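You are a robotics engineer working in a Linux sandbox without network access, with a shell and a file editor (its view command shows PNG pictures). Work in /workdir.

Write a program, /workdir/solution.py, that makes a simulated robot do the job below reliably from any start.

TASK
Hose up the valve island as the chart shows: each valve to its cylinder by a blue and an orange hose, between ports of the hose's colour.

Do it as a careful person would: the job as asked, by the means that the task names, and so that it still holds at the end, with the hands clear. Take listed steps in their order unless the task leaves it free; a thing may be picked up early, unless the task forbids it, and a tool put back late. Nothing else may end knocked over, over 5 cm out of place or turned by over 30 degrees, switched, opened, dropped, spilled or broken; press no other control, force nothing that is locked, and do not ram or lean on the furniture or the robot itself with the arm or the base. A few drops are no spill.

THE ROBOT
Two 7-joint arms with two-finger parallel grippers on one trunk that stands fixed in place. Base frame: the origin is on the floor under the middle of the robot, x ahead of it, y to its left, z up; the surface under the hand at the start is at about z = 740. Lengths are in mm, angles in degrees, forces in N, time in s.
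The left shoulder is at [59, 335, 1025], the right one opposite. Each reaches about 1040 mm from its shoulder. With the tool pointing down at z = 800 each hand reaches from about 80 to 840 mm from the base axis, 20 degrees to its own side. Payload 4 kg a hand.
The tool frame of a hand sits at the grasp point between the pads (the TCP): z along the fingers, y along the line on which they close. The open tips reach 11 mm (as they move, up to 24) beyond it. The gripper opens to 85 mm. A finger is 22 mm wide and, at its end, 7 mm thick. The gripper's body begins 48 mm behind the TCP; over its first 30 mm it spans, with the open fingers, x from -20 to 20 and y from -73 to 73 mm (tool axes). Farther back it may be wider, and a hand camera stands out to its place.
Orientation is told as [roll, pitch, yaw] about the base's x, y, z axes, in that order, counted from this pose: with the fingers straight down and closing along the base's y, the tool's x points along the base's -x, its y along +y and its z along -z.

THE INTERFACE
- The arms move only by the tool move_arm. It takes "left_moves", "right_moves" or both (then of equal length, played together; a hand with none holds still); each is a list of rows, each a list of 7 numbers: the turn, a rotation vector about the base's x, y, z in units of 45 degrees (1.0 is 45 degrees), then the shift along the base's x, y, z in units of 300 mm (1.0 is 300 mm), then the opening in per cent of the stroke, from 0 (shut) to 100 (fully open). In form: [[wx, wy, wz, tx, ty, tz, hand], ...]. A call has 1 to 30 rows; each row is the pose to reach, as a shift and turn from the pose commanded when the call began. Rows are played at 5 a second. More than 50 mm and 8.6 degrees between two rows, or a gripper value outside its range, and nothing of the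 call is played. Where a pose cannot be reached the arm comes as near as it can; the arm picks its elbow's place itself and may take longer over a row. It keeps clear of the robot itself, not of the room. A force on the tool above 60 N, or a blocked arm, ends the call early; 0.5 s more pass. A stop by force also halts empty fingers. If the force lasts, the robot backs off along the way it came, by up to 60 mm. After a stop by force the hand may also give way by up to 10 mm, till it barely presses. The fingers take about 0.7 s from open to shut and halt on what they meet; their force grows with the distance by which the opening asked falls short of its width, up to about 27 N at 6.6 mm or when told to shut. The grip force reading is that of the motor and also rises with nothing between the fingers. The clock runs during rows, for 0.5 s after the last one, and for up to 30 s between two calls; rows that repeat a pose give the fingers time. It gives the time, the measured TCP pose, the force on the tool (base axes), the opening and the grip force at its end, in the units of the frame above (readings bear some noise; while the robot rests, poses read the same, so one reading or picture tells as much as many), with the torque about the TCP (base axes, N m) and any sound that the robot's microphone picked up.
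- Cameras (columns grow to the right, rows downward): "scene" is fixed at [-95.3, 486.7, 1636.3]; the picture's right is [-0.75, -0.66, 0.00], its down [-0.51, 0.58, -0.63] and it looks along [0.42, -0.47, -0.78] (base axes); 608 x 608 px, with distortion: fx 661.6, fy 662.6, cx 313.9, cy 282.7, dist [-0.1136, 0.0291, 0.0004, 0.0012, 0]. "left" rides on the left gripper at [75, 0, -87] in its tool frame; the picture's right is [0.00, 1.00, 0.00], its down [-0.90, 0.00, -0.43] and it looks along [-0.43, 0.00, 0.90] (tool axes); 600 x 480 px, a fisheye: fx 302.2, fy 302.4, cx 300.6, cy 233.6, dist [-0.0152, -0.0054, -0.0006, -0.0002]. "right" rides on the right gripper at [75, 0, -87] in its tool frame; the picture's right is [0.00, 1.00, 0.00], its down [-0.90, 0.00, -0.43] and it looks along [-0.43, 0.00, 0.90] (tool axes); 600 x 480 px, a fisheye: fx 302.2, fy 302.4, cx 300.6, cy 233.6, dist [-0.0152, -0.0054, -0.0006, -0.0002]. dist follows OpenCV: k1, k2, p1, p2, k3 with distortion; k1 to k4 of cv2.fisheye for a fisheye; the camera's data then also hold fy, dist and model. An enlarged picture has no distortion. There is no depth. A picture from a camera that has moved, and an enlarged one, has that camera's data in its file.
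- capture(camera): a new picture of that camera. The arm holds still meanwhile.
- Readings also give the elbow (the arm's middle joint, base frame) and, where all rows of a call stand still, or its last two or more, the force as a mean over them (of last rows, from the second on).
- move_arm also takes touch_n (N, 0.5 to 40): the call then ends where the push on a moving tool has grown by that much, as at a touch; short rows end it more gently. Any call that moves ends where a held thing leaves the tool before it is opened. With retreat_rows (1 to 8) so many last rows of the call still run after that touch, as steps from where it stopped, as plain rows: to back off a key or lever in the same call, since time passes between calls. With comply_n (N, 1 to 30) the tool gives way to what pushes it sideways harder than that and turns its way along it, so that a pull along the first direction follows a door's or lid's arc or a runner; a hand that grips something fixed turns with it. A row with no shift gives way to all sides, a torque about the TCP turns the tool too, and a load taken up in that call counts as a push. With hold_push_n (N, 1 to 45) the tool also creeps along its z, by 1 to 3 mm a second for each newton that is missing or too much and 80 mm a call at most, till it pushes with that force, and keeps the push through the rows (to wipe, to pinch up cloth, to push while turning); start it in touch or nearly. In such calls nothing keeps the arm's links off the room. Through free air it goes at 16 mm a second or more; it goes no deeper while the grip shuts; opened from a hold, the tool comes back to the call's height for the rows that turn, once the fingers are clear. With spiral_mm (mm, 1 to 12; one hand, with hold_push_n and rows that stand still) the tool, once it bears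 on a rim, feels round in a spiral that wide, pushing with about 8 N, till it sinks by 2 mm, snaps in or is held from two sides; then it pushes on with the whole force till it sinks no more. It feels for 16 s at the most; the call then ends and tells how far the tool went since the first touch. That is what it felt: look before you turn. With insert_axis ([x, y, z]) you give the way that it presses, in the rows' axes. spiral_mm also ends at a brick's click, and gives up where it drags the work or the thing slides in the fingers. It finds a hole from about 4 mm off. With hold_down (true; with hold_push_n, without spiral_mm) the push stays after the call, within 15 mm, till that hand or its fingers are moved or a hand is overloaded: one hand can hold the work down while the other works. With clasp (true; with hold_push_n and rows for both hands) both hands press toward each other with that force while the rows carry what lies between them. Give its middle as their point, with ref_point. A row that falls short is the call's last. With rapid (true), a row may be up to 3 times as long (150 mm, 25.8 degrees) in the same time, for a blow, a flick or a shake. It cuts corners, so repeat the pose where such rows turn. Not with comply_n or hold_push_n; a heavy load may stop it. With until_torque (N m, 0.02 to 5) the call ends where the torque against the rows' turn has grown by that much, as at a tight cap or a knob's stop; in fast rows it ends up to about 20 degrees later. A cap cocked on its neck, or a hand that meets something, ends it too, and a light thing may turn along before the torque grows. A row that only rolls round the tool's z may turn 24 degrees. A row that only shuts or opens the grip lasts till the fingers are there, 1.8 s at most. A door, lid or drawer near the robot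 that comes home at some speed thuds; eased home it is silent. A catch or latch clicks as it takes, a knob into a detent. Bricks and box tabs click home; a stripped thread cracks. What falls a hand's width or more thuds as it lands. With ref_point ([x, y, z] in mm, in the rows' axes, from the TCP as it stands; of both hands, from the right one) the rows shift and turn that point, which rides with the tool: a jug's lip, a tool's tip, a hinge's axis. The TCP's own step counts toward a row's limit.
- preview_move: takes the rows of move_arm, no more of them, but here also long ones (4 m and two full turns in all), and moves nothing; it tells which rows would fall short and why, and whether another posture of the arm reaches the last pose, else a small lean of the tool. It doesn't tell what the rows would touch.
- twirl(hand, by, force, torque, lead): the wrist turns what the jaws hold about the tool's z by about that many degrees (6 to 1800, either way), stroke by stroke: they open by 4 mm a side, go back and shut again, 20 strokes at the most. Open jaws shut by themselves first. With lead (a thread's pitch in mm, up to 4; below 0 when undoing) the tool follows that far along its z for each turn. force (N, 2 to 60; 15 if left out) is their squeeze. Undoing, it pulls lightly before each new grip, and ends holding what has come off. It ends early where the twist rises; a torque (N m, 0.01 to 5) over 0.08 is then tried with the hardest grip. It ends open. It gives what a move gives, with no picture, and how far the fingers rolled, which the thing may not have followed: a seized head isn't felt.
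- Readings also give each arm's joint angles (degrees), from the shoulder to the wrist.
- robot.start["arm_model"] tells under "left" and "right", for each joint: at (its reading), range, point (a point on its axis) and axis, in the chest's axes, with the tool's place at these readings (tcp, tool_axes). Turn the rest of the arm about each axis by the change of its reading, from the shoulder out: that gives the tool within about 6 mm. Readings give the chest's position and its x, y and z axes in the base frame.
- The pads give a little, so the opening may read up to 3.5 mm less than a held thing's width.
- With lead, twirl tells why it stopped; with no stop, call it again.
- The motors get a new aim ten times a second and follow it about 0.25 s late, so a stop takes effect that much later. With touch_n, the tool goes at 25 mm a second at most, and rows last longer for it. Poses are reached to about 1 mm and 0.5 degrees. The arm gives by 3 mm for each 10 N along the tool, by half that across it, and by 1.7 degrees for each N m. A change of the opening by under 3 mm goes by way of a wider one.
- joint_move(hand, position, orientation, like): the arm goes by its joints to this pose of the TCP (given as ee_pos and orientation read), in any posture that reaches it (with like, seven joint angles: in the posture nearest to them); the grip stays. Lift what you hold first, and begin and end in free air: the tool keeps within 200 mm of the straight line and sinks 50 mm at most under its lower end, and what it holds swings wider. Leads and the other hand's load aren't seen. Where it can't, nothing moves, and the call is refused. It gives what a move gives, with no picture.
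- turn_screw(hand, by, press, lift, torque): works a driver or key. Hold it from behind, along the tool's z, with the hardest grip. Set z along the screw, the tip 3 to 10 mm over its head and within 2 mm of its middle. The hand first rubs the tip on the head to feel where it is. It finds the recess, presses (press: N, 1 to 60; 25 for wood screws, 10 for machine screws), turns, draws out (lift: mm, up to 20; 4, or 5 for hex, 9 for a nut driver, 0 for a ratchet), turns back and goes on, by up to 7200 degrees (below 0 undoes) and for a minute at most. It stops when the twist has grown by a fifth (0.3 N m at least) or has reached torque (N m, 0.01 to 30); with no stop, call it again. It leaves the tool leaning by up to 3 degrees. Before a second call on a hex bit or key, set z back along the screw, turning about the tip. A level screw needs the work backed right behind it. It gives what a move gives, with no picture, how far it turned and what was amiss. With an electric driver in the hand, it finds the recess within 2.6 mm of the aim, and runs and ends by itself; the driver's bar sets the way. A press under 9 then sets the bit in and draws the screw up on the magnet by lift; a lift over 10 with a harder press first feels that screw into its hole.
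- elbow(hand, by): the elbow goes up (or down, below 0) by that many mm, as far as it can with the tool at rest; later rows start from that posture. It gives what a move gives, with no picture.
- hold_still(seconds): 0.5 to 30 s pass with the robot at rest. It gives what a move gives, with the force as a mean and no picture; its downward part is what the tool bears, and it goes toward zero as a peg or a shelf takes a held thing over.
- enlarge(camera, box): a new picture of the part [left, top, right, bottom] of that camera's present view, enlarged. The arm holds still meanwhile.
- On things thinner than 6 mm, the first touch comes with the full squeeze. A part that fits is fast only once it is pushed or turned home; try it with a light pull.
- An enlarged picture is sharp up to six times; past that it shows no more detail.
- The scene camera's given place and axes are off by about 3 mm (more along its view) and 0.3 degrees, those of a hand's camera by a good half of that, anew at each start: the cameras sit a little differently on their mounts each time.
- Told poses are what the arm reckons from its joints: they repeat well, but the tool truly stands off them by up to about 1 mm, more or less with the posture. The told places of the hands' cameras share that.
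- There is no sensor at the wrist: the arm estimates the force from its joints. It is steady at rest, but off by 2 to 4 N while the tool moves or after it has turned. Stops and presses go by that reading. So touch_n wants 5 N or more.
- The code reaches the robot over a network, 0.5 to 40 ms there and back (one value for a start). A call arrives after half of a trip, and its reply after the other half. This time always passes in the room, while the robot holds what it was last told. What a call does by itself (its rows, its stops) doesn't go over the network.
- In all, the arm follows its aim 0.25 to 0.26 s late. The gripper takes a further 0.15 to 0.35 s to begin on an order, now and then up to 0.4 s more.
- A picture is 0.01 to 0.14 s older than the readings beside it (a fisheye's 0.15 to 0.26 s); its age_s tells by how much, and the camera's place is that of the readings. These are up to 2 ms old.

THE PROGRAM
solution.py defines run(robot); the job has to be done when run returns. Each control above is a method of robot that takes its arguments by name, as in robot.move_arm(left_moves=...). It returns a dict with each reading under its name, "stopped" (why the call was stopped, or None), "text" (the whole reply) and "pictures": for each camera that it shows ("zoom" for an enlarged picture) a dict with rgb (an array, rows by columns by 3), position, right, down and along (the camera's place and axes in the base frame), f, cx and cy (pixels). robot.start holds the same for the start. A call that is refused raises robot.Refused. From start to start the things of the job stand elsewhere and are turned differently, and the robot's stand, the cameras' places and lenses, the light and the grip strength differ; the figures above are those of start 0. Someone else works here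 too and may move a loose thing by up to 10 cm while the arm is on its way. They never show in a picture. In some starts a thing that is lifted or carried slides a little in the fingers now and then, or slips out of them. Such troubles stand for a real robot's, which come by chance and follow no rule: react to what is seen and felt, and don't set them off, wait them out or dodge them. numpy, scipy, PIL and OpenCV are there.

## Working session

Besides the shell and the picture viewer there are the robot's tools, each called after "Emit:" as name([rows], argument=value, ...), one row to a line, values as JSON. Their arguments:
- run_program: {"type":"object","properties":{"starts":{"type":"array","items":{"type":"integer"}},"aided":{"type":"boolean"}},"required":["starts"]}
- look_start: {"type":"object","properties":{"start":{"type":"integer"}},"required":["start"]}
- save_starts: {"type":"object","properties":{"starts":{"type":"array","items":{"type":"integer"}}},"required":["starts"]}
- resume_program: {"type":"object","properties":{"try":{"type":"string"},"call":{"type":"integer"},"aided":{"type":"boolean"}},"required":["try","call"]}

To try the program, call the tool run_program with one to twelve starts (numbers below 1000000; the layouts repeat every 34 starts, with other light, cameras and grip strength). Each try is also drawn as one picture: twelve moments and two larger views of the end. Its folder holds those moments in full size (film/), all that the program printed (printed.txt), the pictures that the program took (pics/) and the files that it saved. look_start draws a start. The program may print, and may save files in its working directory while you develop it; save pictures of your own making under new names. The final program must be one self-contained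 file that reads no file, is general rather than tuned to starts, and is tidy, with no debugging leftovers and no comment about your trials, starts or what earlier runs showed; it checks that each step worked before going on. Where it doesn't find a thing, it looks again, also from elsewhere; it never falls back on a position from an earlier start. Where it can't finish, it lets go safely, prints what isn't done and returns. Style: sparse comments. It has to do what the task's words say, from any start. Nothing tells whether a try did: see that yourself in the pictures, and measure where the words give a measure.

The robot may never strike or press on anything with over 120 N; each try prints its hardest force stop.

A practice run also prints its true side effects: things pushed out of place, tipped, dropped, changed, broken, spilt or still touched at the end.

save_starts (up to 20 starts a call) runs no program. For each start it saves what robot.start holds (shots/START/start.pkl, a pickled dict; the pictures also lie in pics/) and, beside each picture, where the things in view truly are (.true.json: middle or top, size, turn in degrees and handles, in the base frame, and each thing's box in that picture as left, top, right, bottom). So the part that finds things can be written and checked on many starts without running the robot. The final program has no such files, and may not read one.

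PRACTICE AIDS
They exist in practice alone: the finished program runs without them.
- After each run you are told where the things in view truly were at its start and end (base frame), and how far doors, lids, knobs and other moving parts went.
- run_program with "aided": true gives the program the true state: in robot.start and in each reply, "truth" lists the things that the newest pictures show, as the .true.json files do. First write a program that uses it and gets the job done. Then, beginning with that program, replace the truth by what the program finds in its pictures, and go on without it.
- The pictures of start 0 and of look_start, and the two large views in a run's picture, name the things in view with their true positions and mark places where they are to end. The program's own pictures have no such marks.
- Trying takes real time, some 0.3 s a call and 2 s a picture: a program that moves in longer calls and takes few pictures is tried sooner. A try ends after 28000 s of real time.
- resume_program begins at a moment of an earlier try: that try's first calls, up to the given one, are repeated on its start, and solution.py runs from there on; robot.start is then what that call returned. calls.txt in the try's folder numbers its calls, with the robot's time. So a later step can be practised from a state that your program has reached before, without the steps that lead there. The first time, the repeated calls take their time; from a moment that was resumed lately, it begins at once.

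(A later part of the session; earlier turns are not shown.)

```bash
cd /workdir && sed -n 1,330p src/h_job.py
```

```text
class Task(SimpleNamespace):
    """One way to take a plug somewhere: cost, hand, posture, hold, plug, and where to."""

    cramped = False


def cheapest(tasks):
    return min(filter(None, tasks), key=lambda task: task.cost, default=None)


class Job:
    def __init__(self, robot):
        self.rig = Rig(robot)
        self.plan = Planner(self.rig)
        self.bench, self.known_landings, self.failed, self.lying, self.seated = None, {}, [], [], {}

    def use(self, hand):
        if not self.plan.park(HANDS[hand == "left"]):
            raise GiveUp("the idle arm cannot be taken out of the way")

    def set_up(self):
        rig, plan = self.rig, self.plan
        views = [View(rig.robot.start["pictures"][h]) for h in HANDS]
        pairs = find_port_pairs(views, TABLE + BLOCK_HEIGHT)
        plan.choose_parking()
        for spot, hand in itertools.product(((600, -130), (500, 0), (650, -280)), HANDS[::-1]):
            if len(pairs) == 6:
                break
            self.use(hand)
            target = np.array([*spot, TABLE])
            if plan.view_from(hand, [target + [-150 - 50 * k, 0, 480] for k in range(3)], target):
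                views.append(rig.look(hand))
                pairs = max(find_port_pairs(views[-1:], TABLE + BLOCK_HEIGHT),
                            find_port_pairs(views, TABLE + BLOCK_HEIGHT), key=lambda p: len(p) == 6)
        if len(pairs) != 6:
            raise GiveUp("the ports were not found")
        bench = plan.bench = Bench(pairs)
        middle, views = bench.local(pairs[:, 0])[:, 1].mean(), []
        for hand in HANDS[::-1]:
            self.use(hand)
            s = SIDE[hand]
            for aim, (ahead, left, z), yaw in ((90, (-30, 100, 230), 180), (60, (-110, 140, 200), 90),
                                               (0, (-60, 150, 210), 240), (40, (-130, 20, 210), 30)):
                eyes = [bench.world(ahead - 40 * k, middle + (left + 50 * k) * s, bench.top + z + 15 * k) for k in range(4)]
                if plan.view_from(hand, eyes, bench.world(20, middle + aim * s, bench.top), yaw * s + np.array([0, 30, -30])):
                    views.append((hand, rig.look(hand)))
        pairs, rig.fix, counts = calibrate(views, pairs)
        self.bench = plan.bench = Bench(pairs)
        dbg("bench", self.bench.origin, self.bench.table, counts)

    def two_views(self, spot, across, radius):
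        """Two views of the spot, from eyes that lie apart in the direction across; none if no hand gets there."""
        bench = self.bench
        busy = [h for h in HANDS if not self.plan.is_parked(h) and spot[1] * SIDE[h] > -150]
        near = "left" if spot[1] > 0 else "right"
        middle = np.array([np.clip(spot[0], 330, bench.origin[0] - 20), spot[1], bench.table + 400])
        for hand in dict.fromkeys(busy + [near, HANDS[near == "left"]]):
            self.use(hand)
            views = []
            for eye in (middle - 60 * across, middle + 60 * across):
                toward = unit(np.array([330, 250 * SIDE[hand], eye[2]]) - middle)
                if self.plan.view_from(hand, [eye + 60 * k * toward for k in range(4)], spot):
                    views.append(self.rig.look(hand, spot, radius))
            if len(views) == 2:
                return views
        return []

    def look_at(self, sight, spot, across):
        spot = level(spot) + self.bench.table * UP
        views = self.two_views(spot, across, 195.0)
        if views:
            sight.add(views, spot, 190.0)

    def views_of_ports(self):
        halves = self.bench.pairs[:3], self.bench.pairs[3:]
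        return [view for half in halves for view in self.two_views(half[[0, -1]].mean((0, 1)), self.bench.ahead, 160.0)]

    def read_chart(self):
        """Notes the hoses that the chart asks for, with those in the back row and the longer ones first."""
        bench, rig, yaws = self.bench, self.rig, (180, 150, 210)
        labels = port_labels(self.views_of_ports(), bench)

        def eyes(hand, left):
            return [bench.world(-60 - 40 * k, left + 30 * k * SIDE[hand], bench.table + 420) for k in range(4)]

        for left, hand in itertools.product((0, 130, -130), sorted(HANDS, key=self.plan.is_parked)):
            self.use(hand)
            target = bench.world(220, left, bench.table + 130)
            views = [rig.look(hand) for u in (-70, 70) if self.plan.view_from(hand, eyes(hand, left + u), target, yaws)]
            lines = {colour: chart_lines(views, colour, bench) for colour in COLOURS} if len(views) == 2 else {}
            dbg("lines", hand, left, [bench.local(l).round().tolist() for l in lines.values()])
            if [len(found) for found in lines.values()] != [len(bench.valves)] * 2:
                continue
            sheet = bench.chart = Sheet(np.reshape(list(lines.values()), (-1, 3)), bench.ahead)
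            self.plan.view_from(hand, eyes(hand, bench.local(sheet.middle - 300 * sheet.normal)[1]), sheet.middle, yaws)
            view = rig.look(hand, sheet.middle, 230)
            links = {colour: linked_ports(view, sheet, lines[colour], labels, bench.valves) for colour in COLOURS}
            if all(links.values()):
                for colour in COLOURS:
                    order = sorted(links[colour], key=lambda link: (bench.valves[1] not in link, -abs(link[0] - link[1])))
                    bench.hoses += [[(index, colour) for index in link] for link in order]
                return
        raise GiveUp("the chart could not be read")

    def empty_ports(self):
        views, bench = self.views_of_ports(), self.bench
        if not views:
            raise GiveUp("the ports could not be looked over")
        return {key for key in bench.filled if any(shows_empty(view, key[1], bench.port(key)) for view in views)}

    def setback(self, hand, task):
        """The cost of a task's likeness to those that have failed."""
        cost = 0
        for old in self.failed:
            if norm(old.plug.centre - task.plug.centre) < 25 and (old.port is None) == (task.port is None):
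                alike = old.hand == hand and old.port == task.port
                cost += 3 + 8 * old.cramped + 3 * alike + 3 * (alike and old.hold is task.hold and old.lean == task.lean)
        return cost

    def best(self, tasks):
        """The best of the tasks, which take one plug by one hold and lift it alike, with its arm; or None."""
        first, found = tasks[0], []
        hold = first.hold
        beginning = [raised(hold.pose(first.plug.centre, first.axis), h) for h in (200, 90, 0, 35)] + hold.path(first.lift)
        endings = [self.ending(task) for task in tasks]
        for hand in HANDS:
            choice = self.plan.choose(hand, 26.0, beginning, endings, [t.cost + self.setback(hand, t) for t in tasks])
            if choice:
                cost = choice[0] + 0.5 * self.plan.is_parked(hand)
                found.append(Task(**{**vars(tasks[choice[1]]), "cost": cost, "hand": hand, "posture": choice[2]}))
        return cheapest(found)

    def ending(self, task):
        """The poses of a task that follow the lift."""
        path = task.hold.path(task.way)
        return path + (task.hold.insertion(self.bench.port(task.port), task.back) if task.port else [raised(path[-1], 160)])

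    def best_slanted(self, tasks):
        """The best of the tasks by the steeper hold or, where that serves badly, by the flatter one."""
        found = None
        for extra, hold in zip((0, 2), SLANTED):
            if tasks and (found is None or found.cost > min(t.cost for t in tasks) + 4):
                found = cheapest([found, self.best([Task(**{**vars(t), "cost": t.cost + extra, "hold": hold}) for t in tasks])])
        return found

    def plan_first(self, plug, tail, goals):
        """The best way to lift a loose hose and to put this plug into a port; goals are (cost, ports, resting place)."""
        bench, tasks = self.bench, []
        lift = hoist(bench, plug, tail)
        for (cost, (port, other), rest), lean in itertools.product(goals, LEANS):
            back, inward = turn(UP, lean) @ -bench.ahead, unit(level(bench.port(port) - rest))
            # Turned this way round, the plug twists the hose by as much as the second plug will untwist it.
            twist = bench.side(port, other) * wrap(bearing(inward) - bearing(back))
            if 0 < twist < 160:
                for way in lay_down(bench, lift[-1][-1], rest, inward):
                    way = way + [stand_up(bench, way[-1][-1], bench.port(port), back)]
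                    tasks.append(Task(cost=cost + (twist / 100) ** 2 + (lean / 60) ** 2, plug=plug, axis=plug.axis,
                                      lift=lift, way=way, port=port, lean=lean, back=back, rest=rest))
        return self.best_slanted(tasks)

    def plan_second(self, plug, first, second, cost=0.0):
        """The best way to put the free plug of the hose that sits in the first port into the second."""
        bench, tasks = self.bench, []
        inward = level(bench.port(first) - plug.centre)
        lift = level(plug.centre) + unit(inward) * max(norm(inward) - 260, 0) + (bench.table + 110) * UP, plug.axis
        for lean in LEANS:
            back = turn(UP, lean) @ -bench.ahead
            swing = wrap(bearing(back) - bearing(plug.axis))
            tasks.append(Task(cost=cost + (swing / 90) ** 2 + (lean / 45) ** 2, plug=plug, axis=plug.axis, lift=[[lift]],
                              way=[stand_up(bench, lift, bench.port(second), back)], port=second, lean=lean,
                              back=back, rest=plug.centre))
        return self.best_slanted(tasks)

    def landings(self, first, second):
        """Places for the free plug of a hose that sits in the first port, and the costs of taking it on to the second."""
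        bench, anchor, side = self.bench, self.bench.port(first), self.bench.side(first, second)
        if (first, second) not in self.known_landings:
            angles, filled = np.arange(-66, 67, 6), bench.filled
            ways = np.array([turn(UP, -side * a) @ -bench.ahead for a in angles])
            places, costs = level(anchor) + TETHER * ways, np.full(len(ways), 15.0)
            bench.filled = filled | {first}
            offside = (np.maximum(np.abs(bench.local(places)[:, 0] + 178) - 30, 0) / 15) ** 2
            for i in np.flatnonzero(offside < 20):
                # The hose draws a plug that is let go a little back, and its twist turns it.
                centre = places[i] - 12 * ways[i] + (bench.table + FLATS / 2) * UP
                task = self.plan_second(Plug(first[1], centre, turn(UP, 20 * side) @ ways[i]), first, second)
                costs[i] = min(task.cost if task else np.inf, 15.0)
            bench.filled = filled
            self.known_landings[first, second] = places, ndimage.gaussian_filter1d(costs, 0.8) + offside + ((90 - angles) / 90) ** 2, angles
            dbg("  landings", first, costs)
        return self.known_landings[first, second]

    def plan_shift(self, plug, pivot, places, costs):
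        """The best way to lay the plug down at one of the places, with its hose toward the pivot."""
        bench, here = self.bench, level(plug.centre)
        costs = costs + norm(places - here) / 150 + 5 * (norm(places - here) < 30)
        axis, height = unit(level(plug.axis) + 1e-3 * bench.left), max(bench.table + 85, plug.centre[2] + 45)
        ways = []
        for i in best_apart(costs, places, 5, 35):
            middle, end = (here + places[i]) / 2, unit(level(places[i] - pivot))
            middle += min(-130 - bench.local(middle)[0], 0) * bench.ahead
            ways.append((costs[i], places[i], [[(middle + height * UP, unit(axis + end)), (places[i] + (bench.table + 85) * UP, end)],
                                               [(places[i] + (bench.table + FLATS / 2 + 0.5) * UP, end)]]))
        return cheapest(self.best([Task(cost=cost, hold=hold, plug=plug, axis=axis, lift=[[(here + height * UP, axis)]], way=way,
                                        port=None, lean=0, rest=rest) for cost, rest, way in ways]) for hold in UPRIGHT)

    def look_closely(self, task):
        """From over the plug, two views across it; gives the sight and the plug as it lies now."""
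        rig, plug, views, slanted = self.rig, task.plug, [], task.hold in SLANTED
        p, r = raised(task.hold.pose(plug.centre, task.axis), 90 if slanted else 130)
        for shift in (-28, 28):
            if rig.move(task.hand, [(p + shift * r[:, 1], r)]):
                return None, None
            views.append(rig.look(task.hand, plug.centre, 65))
        sight = Sight(self.bench).add(views, plug.centre, 62, (2.5, 14.0) if slanted else (2.5,))
        same = [q for q in sight.plugs if q.colour == plug.colour and norm(q.centre - plug.centre) < 15]
        return sight, next((q for q in same if not slanted or q.axis @ plug.axis > 0.9), None)

    def grasp(self, task):
        """Shuts the fingers on the task's plug and lifts it; gives the pose in which it was taken, or None."""
        rig, hand, hold, slanted = self.rig, task.hand, task.hold, task.hold in SLANTED
        self.use(hand)
        rig.opening[hand] = 85.0
        if not self.plan.go(hand, raised(hold.pose(task.plug.centre, task.axis), 200), task.posture):
            return dbg("cannot go")
        sight, plug = self.look_closely(task)
        if plug is None:
            return dbg("not there")
        pose, obstacles = hold.pose(plug.centre, plug.axis if slanted else task.axis), sight.obstacles(plug)
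        ways = list(itertools.product((0.0,) if slanted else (0.0, 4.0), (32.0, 27.0, 22.0)))
        rooms = [finger_room(raised(pose, up), obstacles, opening) for up, opening in ways]
        dbg("close", plug.resting, plug.dbg_raw[2:], plug.centre - task.plug.centre, np.array(rooms))
        if slanted and max(rooms) < -0.5:
            task.cramped = True
            return dbg("no room")
        if len(self.failed) < 8 and not rig.can_follow(hand, [pose] + hold.path(task.lift) + self.ending(task)):
            return dbg("would fall short")
        up, rig.opening[hand] = ways[int(np.argmax(np.minimum(rooms, 0.4)))]
        stop = rig.move(hand, [raised(pose, 16)]) or rig.move(hand, [raised(pose, up)], step=4, touch_n=8)
        taken = rig.pose(hand)
        if stop:
            dbg("descent", stop, taken[0] - pose[0])
        if taken[0][2] - pose[0][2] < (3 if slanted else 6):
            rig.grip(hand, 0.0)
            if abs(rig.width(hand) - 15) < (2.5 if slanted else 7.5) and rig.move(hand, [raised(taken, 30)], step=15) is None:
                return taken
        dbg("bad grip", rig.width(hand))
        self.let_go(hand, taken)
        return None

    def holds(self, hand, least=7.5):
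        return self.rig.opening[hand] == 0 and self.rig.width(hand) > least

    def let_go(self, hand, pose):
        """Lowers what the hand holds to the pose, opens and rises."""
        rig = self.rig
        if self.holds(hand, PINCHED):
            rig.move(hand, [raised(pose, 1)], step=10, touch_n=8)
        rig.grip(hand, 27.0)
        if rig.pose(hand)[0][2] < self.bench.top:
            rig.move(hand, [raised(rig.pose(hand), 60)])
        self.withdraw(hand)

    def withdraw(self, hand):
        """Takes the open hand up and toward the robot, away from the hoses."""
        rig, bench = self.rig, self.bench
        p, r = rig.pose(hand)
        upright = Rotation.align_vectors([-UP], [r[:, 2]])[0].as_matrix() @ r
        ahead, left, _ = bench.local(p)
        left -= r[:, 2] @ bench.left * 40
        ways = [[(bench.world(min(ahead, v), left, p[2] + 50), r), (bench.world(min(ahead, v), left, max(bench.table + z, p[2])), turned)]
                for z in (260, 190) for v in (-90, -60, -30, 100) for turned in (upright, r)]
        costs = self.plan.direct(hand, ways)[0] + 0.3 * np.arange(len(ways))
        stop = rig.move(hand, ways[int(np.argmin(costs))] if np.isfinite(costs.min()) else [(p + 40 * UP - 80 * r[:, 2], r)])
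        if stop or not np.isfinite(costs.min()):
            dbg("withdraw", stop, costs)

    def carry(self, hand, legs, passed):
        """Takes the held plug along the legs and notes the poses passed; tells whether it got to the end."""
        for leg in legs:
            stop = self.rig.glide(hand, leg)
            if stop or not self.holds(hand):
                dbg("CARRY STOP", stop, self.rig.width(hand), self.bench.local(self.rig.pose(hand)[0]))
                return False
            passed += leg
        return True

    def put_back(self, hand, passed):
        """Takes the plug back along the poses passed, to where it was picked up."""
        if self.holds(hand, PINCHED):
            self.rig.move(hand, passed[:0:-1], step=25, swing=6)
        self.let_go(hand, passed[0])

    def shift(self, task):
        """Lays the task's plug down at its new place."""
        dbg("SHIFT", task.hand, self.bench.local(task.plug.centre), self.bench.local(task.rest), task.cost)
        taken = self.grasp(task)
        self.failed.append(task)
        if taken is None:
            return
        *legs, (down,) = [task.hold.path([leg]) for leg in task.lift + task.way]
        passed = [taken, raised(taken, 30)]
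        if self.carry(task.hand, legs + [[raised(down, 15)]], passed):
            self.let_go(task.hand, down)
        else:
            self.put_back(task.hand, passed)

    def in_hand(self, task, hold):
        """The hold as the hand's camera shows it; the given one where the picture is unclear."""
        (p, r), planned = self.rig.pose(task.hand), task.hold
        centre, axes = p + r @ planned.centre, planned.axes @ r.T
        outline = Outline(self.rig.look(task.hand, centre + 12 * axes[0], 42), task.plug.colour, centre)
        if not outline.found:
            dbg("in hand: nothing")
            return hold
        x = [*(axes @ (outline.middle - centre)), 0, 0, CORNERS]
        x, misfit = refine([outline], lambda x: centre + held_marks(np.insert(x, 4, 0)) @ axes, x)
        dbg("in hand", x, misfit, self.rig.width(task.hand))
        # The camera looks along the plug's back, so that it tells little about a shift in that direction.
        seen = Hold(planned.centre + [x[0], x[1], 0.4 * np.clip(x[2] - 2, -2, 1)] @ planned.axes, planned.axis, planned.back)
        return seen if misfit < 0.3 and (hold is planned or norm(seen.centre - hold.centre) > 2) else hold

    def press_home(self, task, middle, unloaded):
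        """Lets go of a plug that is in its port and presses on its shoulders with the fingertips."""
        rig, hand = self.rig, task.hand
        tips, top = Hold(CORNER, task.hold.axis, task.hold.back), level(middle) + (self.bench.top + BODY) * UP - task.back
        over = tips.pose(top + 9 * UP, -UP, task.back)
        rig.grip(hand, 27.0)
```

```bash
cd /workdir && sed -n 330,610p src/h_job.py; cat src/z_rec.py; cat t45.py st.py
```

```text
        rig.grip(hand, 27.0)
        rig.move(hand, [over], step=10)
        rig.grip(hand, 9.5)
        rig.bear_down(hand, over[1], unloaded, 24.0, 0.0)
        dbg("thumb at", rig.pose(hand)[0] - over[0] + 9 * UP)
        rig.move(hand, [raised(rig.pose(hand), 6)])

    def seat(self, task, hold):
        """From over the task's port, puts the held plug in and lets go of it; tells whether it snapped in."""
        rig, hand, port = self.rig, task.hand, self.bench.port(task.port)
        rig.sounds = ""

        if rig.width(hand) < task.width - 1:
            # A plug that rolls from its corners onto its flats also moves toward the palm.
            hold = Hold(hold.centre + 2 * hold.back, hold.axis, hold.back)

        def entered():
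            off = rig.pose(hand)[0] + rig.pose(hand)[1] @ hold.centre - port
            return off[2] - BODY / 2 < STEM - 4.5 and abs(off @ np.cross(UP, task.back)) < 3.2

        for spiral in (5, 8):
            hold = self.in_hand(task, hold)
            _, high, low, seated, away = hold.insertion(port, task.back)
            if rig.move(hand, [high, low], step=8, touch_n=12) is None:
                unloaded = rig.force(hand)
                stop = rig.move(hand, [raised(seated, 2)], step=3, touch_n=7)
                dbg("touch", rig.pose(hand)[0] - seated[0], rig.force(hand) - unloaded, str(stop)[25:60])
                if self.holds(hand) and not entered():
                    rig.call("move_arm", **{hand + "_moves": rig.rows(hand, [rig.pose(hand)] * 5)},
                             hold_push_n=9, spiral_mm=spiral, insert_axis=[0, 0, -1])
                    dbg("felt", (rig.pose(hand)[0] - seated[0]) @ np.array([task.back, np.cross(UP, task.back), UP]).T, rig.sounds, rig.width(hand))
                if entered():
                    break
            if not self.holds(hand):
                return False
            rig.move(hand, [raised(rig.pose(hand), high[0][2] - rig.pose(hand)[0][2])], step=8)
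        else:
            return False
        if self.holds(hand):
            rig.bear_down(hand, seated[1], unloaded, 18.0, 3.0)
            dbg("seated at", hold.axes @ ((port - rig.pose(hand)[0]) @ rig.pose(hand)[1] - task.hold.centre))
        if "snap" not in rig.sounds:
            self.press_home(task, port, unloaded)
        if "snap" not in rig.sounds:
            return False
        self.bench.filled.add(task.port)
        self.seated[task.port] = task
        rig.grip(hand, 27.0)
        rig.move(hand, [raised(away, rig.pose(hand)[0][2] - seated[0][2])], step=15)
        self.withdraw(hand)
        return True

    def take_out(self, task):
        """From near the task's port, takes the plug that is in it back to where it was picked up."""
        rig, hand = self.rig, task.hand
        _, high, _, seated, away = task.hold.insertion(self.bench.port(task.port), task.back)
        if not self.holds(hand, PINCHED):
            rig.grip(hand, 27.0)
            rig.move(hand, [away], step=15)
            rig.move(hand, [raised(seated, 2)], step=10, touch_n=15)
            rig.grip(hand, 0.0)
            dbg("take out", rig.width(hand))
            rig.move(hand, [high], step=8)
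        self.bench.filled.discard(task.port)
        self.put_back(hand, task.passed)

    def plug_in(self, task):
        """Does the task; tells whether the plug then sits in its port."""
        hand, taken = task.hand, self.grasp(task)
        self.failed.append(task)
        if taken is None:
            return False
        task.passed, task.width, hold = [taken, raised(taken, 30)], self.rig.width(hand), self.in_hand(task, task.hold)
        if self.carry(hand, [hold.path([leg]) for leg in task.lift + task.way], task.passed):
            task.before_port = task.passed[-1], self.rig.joints(hand)
            if self.carry(hand, [hold.insertion(self.bench.port(task.port), task.back)[:2]], task.passed):
                if self.seat(task, hold):
                    observe(self, "done")
                    self.failed.pop()
                    return True
                observe(self, "not seated")
                self.take_out(task)
                return False
        self.put_back(hand, task.passed)
        observe(self, "failed")
        return False

    def survey(self, colour):
        """Looks over the table until it has seen the plugs of all loose hoses, or at least those of the colour."""
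        bench, sight, side = self.bench, Sight(self.bench), 1 if colour == "blue" else -1
        spots = [(-125, 450), (-125, 150), (-125, -150), (-125, -450), (130, 400), (130, 0), (130, -400)]
        for across in (bench.ahead, bench.left, unit(bench.ahead + bench.left)):
            for k, (ahead, left) in enumerate(spots):
                self.look_at(sight, bench.world(ahead, left * side - 20, 0), across)
                unseen = {c: 2 * len(bench.missing(c)) - sum(p.colour == c for p in sight.plugs) for c in COLOURS}
                if k >= 1 and max(unseen.values()) <= 0 or k >= 3 and unseen[colour] <= 0:
                    return sight
            if any(p.colour == colour for p in sight.plugs):
                return sight
        raise GiveUp(f"no loose {colour} hose was found")

    def plan_draw(self, sight, spot, own):
        """The best way to draw a hose that lies near the spot away by its far plug; own is the hose to leave."""
        bench, tasks = self.bench, []
        for plug in sight.plugs:
            if not plug.resting or not 190 < norm(level(plug.centre - spot)) < 410 or norm(own - plug.centre).min() < 30:
                continue
            hose = trace_hose(sight.views, plug, bench.table)[0]
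            gap = norm(level(np.vstack([hose, far_end(hose)]) - spot)).min()
            ahead, left, _ = bench.local(plug.centre)
            goal = np.clip(bench.local(spot)[1] + np.sign(left) * (HANGING + 90), -600, 600)
            if gap < ROOM + 8 and abs(goal) > abs(left) + 40:
                places = np.array([bench.world(v, goal, 0) for v in range(-230, -30, 20)])
                costs = crowding(places, without(bench.clutter, plug, hose)) + np.abs(bench.local(places)[:, 0] - ahead) / 30
                tasks.append(self.plan_shift(plug, spot, places, costs + gap / 10))
        return cheapest(tasks)

    def plan_turn_aside(self, plug, hose):
        """The best way to lay a plug that cannot be taken as it lies in the open, with its hose along the plate."""
        bench, pivot = self.bench, hose[len(hose) // 2]
        places = np.array([bench.world(v, u, 0) for v in (-150, -190) for u in range(-480, 481, 30)])
        askew = (unit(level(places - pivot)) @ bench.ahead) ** 2
        return self.plan_shift(plug, pivot, places, crowding(places, without(bench.clutter, plug, hose)) + 8 * askew)

    def first_end(self, ports):
        """Puts one plug of a loose hose into one of the two ports; gives the task that did."""
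        bench, colour, draws = self.bench, ports[0][1], 0
        for _ in range(16):
            sight, options = self.survey(colour), []
            self.lying = [p for p in sight.plugs if p.colour == colour]
            for plug in self.lying:
                hose, goals = trace_hose(sight.views, plug, bench.table)[0], []
                for order in (ports, ports[::-1]):
                    places, costs, angles = self.landings(*order)
                    costs = costs + crowding(places, without(bench.clutter, plug, hose)) + 50 * (angles < 10)
                    goals += [(sight.hindrance(plug) + costs[i], order, places[i]) for i in best_apart(costs, places, 2, 50)]
                options.append((min(goal[0] for goal in goals), plug, hose, goals))
            task = None
            for least, plug, hose, goals in sorted(options, key=lambda option: option[0]):
                if task is None or task.cost > least + 3:
                    new = self.plan_first(plug, far_end(hose), goals)
                    dbg("  cand", bench.local(plug.centre), least, new and new.cost)
                    task = cheapest([task, new])
            if task and task.cost < 30:
                hose = next(option[2] for option in options if option[1] is task.plug)
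                others = without(bench.clutter, task.plug, hose)
                room = clearance(task.rest, others)
                dbg("LEAD", task.hand, task.port, bench.local(task.plug.centre), "rest", bench.local(task.rest), "room", room, "back", bearing(task.back), task.cost, SLANTED.index(task.hold))
                draw = draws < 3 and room < ROOM and self.plan_draw(sight, task.rest, hose)
                if draw:
                    draws += 1
                    self.shift(draw)
                elif self.plug_in(task):
                    bench.clutter = others
                    return task
            else:
                task = cheapest(self.plan_turn_aside(plug, hose) for _, plug, hose, _ in options)
                if task is None:
                    raise GiveUp(f"no loose {colour} hose lies within reach")
                self.shift(task)
        raise GiveUp(f"no {colour} plug could be put in")

    def find_free_end(self, first, expected, alone):
        """The loose plug whose hose leads to the first port, with that hose and the sight; None if in doubt."""
        bench, sight, anchor = self.bench, Sight(self.bench), self.bench.port(first)
        top = anchor + (BODY + COLLAR) * UP
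        around = [anchor + v * bench.ahead + u * bench.left for v in (-170, 70) for u in (-140, 140)]
        spots = [expected + 0.3 * (anchor - expected)] + sorted(around, key=lambda p: norm(p - expected))
        for spot, limit in zip(spots, (3, 5, 5, 5, 7)):
            self.look_at(sight, spot, unit(np.cross(spot - anchor, UP)))
            found = []
            for plug in sight.plugs:
                if plug.colour == first[1] and norm(plug.tail - top) < HOSE:
                    hose, tint = trace_hose(sight.views, plug, bench.table)
                    miss = norm(hose[-12:] - top).min()
                    flat = tint.mean() > 0.85 and hose[:, 2].max() < bench.table + 25
                    old = any(norm(plug.centre - p.centre) < 12 and plug.axis @ p.axis > 0.9 for p in self.lying)
                    doubt = min(miss, 150) / 50 + 3 * flat + 4 * old + norm(level(plug.centre - expected)) / 100
                    found.append((0 if alone else doubt, plug, hose))
                    dbg("  cand", bench.local(plug.centre), plug.axis, plug.resting, norm(level(plug.centre - top)), miss, tint.mean(), hose[:, 2].max(),
                        "off", norm(level(plug.centre - expected)), "doubt", doubt)
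            found.sort(key=lambda f: f[0])
            if found and found[0][0] < limit and all(f[0] > found[0][0] + 1.5 for f in found[1:]):
                return *found[0][1:], sight
        return None

    def second_end(self, first, second, expected, alone):
        """Puts the free plug of the hose that sits in the first port into the second; tells whether it did."""
        bench = self.bench
        for _ in range(7):
            found = self.find_free_end(first, expected, alone)
            if found is None:
                return False
            plug, hose, sight = found
            bench.clutter = without(bench.clutter, plug, hose)
            task = self.plan_second(plug, first, second, sight.hindrance(plug))
            if task is None or task.cost > 10:
                places, costs, _ = self.landings(first, second)
                anchor = level(bench.port(first))
                places = np.vstack([anchor + (places - anchor) * k for k in (1.0, 0.93, 0.86)])
                costs = np.concatenate([costs, costs + 1, costs + 3]) + 2 * crowding(places, bench.clutter, 42)
                shift = self.plan_shift(plug, anchor, places, costs + 50 * (bench.local(places)[:, 0] > -110))
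                task = task if task and (shift is None or task.cost < shift.cost + 6) else shift
            if task is None:
                return False
            if task.port is None:
                self.shift(task)
                expected = task.rest
                continue
            dbg("TRAIL", task.hand, task.port, "back", bearing(task.back), task.cost, SLANTED.index(task.hold))
            if self.plug_in(task):
                return True
            expected = plug.centre
        return False

    def lay_hose(self, ports):
        """Joins two ports by a hose of their colour."""
        bench, colour = self.bench, ports[0][1]
        for _ in range(4):
            task = next((self.seated[port] for port in ports if port in bench.filled), None) or self.first_end(ports)
            if self.second_end(task.port, ports[task.port == ports[0]], task.rest, len(bench.missing(colour)) == 1):
                self.failed = []
                return
            # Lifting the first plug out again draws the other one free, wherever it lies.
            dbg("START OVER")
            self.use(task.hand)
            self.rig.opening[task.hand] = 27.0
            if self.plan.go(task.hand, *task.before_port):
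                self.take_out(task)
                self.failed.append(task)
        raise GiveUp(f"the free end of a {colour} hose could not be put in")

    def work(self):
        self.set_up()
        self.read_chart()
        dbg("hoses", self.bench.hoses)
        for _ in range(3):
            for ports in self.bench.missing():
                self.lay_hose(ports)
            self.bench.filled -= self.empty_ports()
            dbg("still missing", self.bench.missing())
            if not self.bench.missing():
                return
        raise GiveUp("plugs keep coming out of their ports")

    def clear_hands(self):
        """Sets down whatever a hand still holds and takes both hands out of the way."""
        for hand in HANDS:
            if self.bench and self.rig.opening[hand] < 20:
                p, r = self.rig.pose(hand)
                self.let_go(hand, (level(p) + (self.bench.table + 25) * UP, r))
        for hand in HANDS if self.plan.parked else ():
            self.plan.park(hand)

    def report(self):
        bench = self.bench
        if not bench or not bench.hoses:
            print("No hose has been laid.")
            return
        for (first, colour), (second, _) in bench.missing():
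            print(f"The {colour} hose between ports {first + 1} and {second + 1} from the left has not been laid.")


def run(robot):
    job = Job(robot)
    try:
        job.work()
    except Exception as reason:
        dbg(__import__("traceback").format_exc())
        print("Not done:", reason)
        job.report()
    job.clear_hands()

import json as _js
class _Rec:
    def __init__(s, robot):
        s._r = robot; s.Refused = robot.Refused; s.start = robot.start; s.log = [("start", {}, s._pack(robot.start))]; s.t = 0
    def _pack(s, d):
        d = dict(d)
        d['pictures'] = {c: {k: v for k, v in p.items() if k != 'rgb'} for c, p in d.get('pictures', {}).items()}
        if 'time_s' in d: d['text'] = '\n'.join(l for l in d['text'].split('\n') if not l.startswith(('left_', 'right_', 'chest', 'time_s')))
        return d
    def __getattr__(s, name):
        def f(**kw):
            if s.t > CAP and not _state[2]: _state[2] = 1; raise GiveUp('dev cap')
            try: r = getattr(s._r, name)(**kw)
            except s.Refused as e:
                s.log.append((name, kw, str(e))); dbg('   REFUSED', name, str(e)[:200]); raise
            s.log.append((name, {k: (len(v) if k.endswith('moves') else v) for k, v in kw.items()}, s._pack(r))); s.t = r.get('time_s', s.t); _state[0] = len(s.log) - 1; _state[1] = s.t
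            return r
        return f
_state = [0, 0, 0]; CAP = 2600
def dbg(*a):
    np.set_printoptions(precision=1, suppress=True, linewidth=220)
    print('[%d %.0fs]' % tuple(_state[:2]), *[round(float(x), 2) if isinstance(x, (float, np.floating)) else x for x in a], file=open('dbg.txt', 'a'))
_run = run
def run(robot):
    r = _Rec(robot)
    try: _run(r)
    finally:
        if not hasattr(type(robot), 'replay'): _js.dump(r.log, open('log.json', 'w'), default=lambda o: o.tolist())

def observe(job, tag):
    job.rig.robot.enlarge(camera="scene", box=[100, 100, 500, 500]); dbg("   obs", tag)
from st import *
job,L,V=state('020_start54',168); P=job.plan; b=job.bench
plug=Plug('blue',b.world(-61.6,107.8,746.7),unit(np.array([-0.2,1,0.])))
first,second=(4,'blue'),(1,'blue')
print(job.plan_second(plug,first,second))
for hold in UPRIGHT+SLANTED:
    beg=[raised(hold.pose(plug.centre,plug.axis),h) for h in (200,90,0,35)]
    p,r=beg[2]; balls=hand_balls(26); c=p+balls[:,:3]@r.T; g=b.solid_distance(c)-balls[:,3]
    print(P.hand_cost([beg],26),g.min(),balls[g.argmin()],b.local(c[g.argmin()]))
# offline state from a run's debug text
from t11 import *
import re,sys,time
def dbgfile(run):
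    d='runs/'+run
    return d+'/dbg.txt' if os.path.exists(d+'/dbg.txt') else d+'/printed.txt'
def state(run,call,pics=False):
    L,b,V=calib(run)
    class R: start=L[0][2]; Refused=Exception
    for p in R.start['pictures'].values():
        for k in('position','right','down','along'): p[k]=np.array(p[k])
    job=Job(R); job.plan.choose_parking(); job.bench=job.plan.bench=b
    for n,kw,r in L[1:call+1]:
        if isinstance(r,dict): job.rig.now.update({k:v for k,v in r.items() if k.startswith(HANDS)})
    lead=cur=None
    for l in open(dbgfile(run)):
        m=re.match(r'\[(\d+) ',l)
        if not m or int(m[1])>call: continue
        m=re.search(r'(LEAD|TRAIL) (\w+) \((\d), .(\w+).\)',l)
        if m: cur=(m[1],(int(m[3]),m[4]))
        if 'obs done' in l:
            b.filled.add(cur[1])
            if cur[0]=='LEAD': lead=cur[1]
            else: b.hoses.append([lead,cur[1]]); lead=None
    job.lead=lead
    return job,L,V
def partner(key): return {1:4,4:1,2:5,5:2,3:0,0:3}[key[0]],key[1]
def shifts(run):
    out=[];c=[]
    for l in open(dbgfile(run)):
        m=re.search(r'cand \[(.*?)\] \[(.*?)\] \w+ \S+ (\S+)',l)
        if m: c.append((float(m[3]),np.array(m[1].split(),float),np.array(m[2].split(),float)))
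        m=re.match(r'\[(\d+) .*(SHIFT|TRAIL)',l)
        if m and c: out.append((int(m[1]),m[2],*min(c,key=lambda x:x[0])[1:]))
        if m or 'LEAD' in l: c=[]
    return out
```

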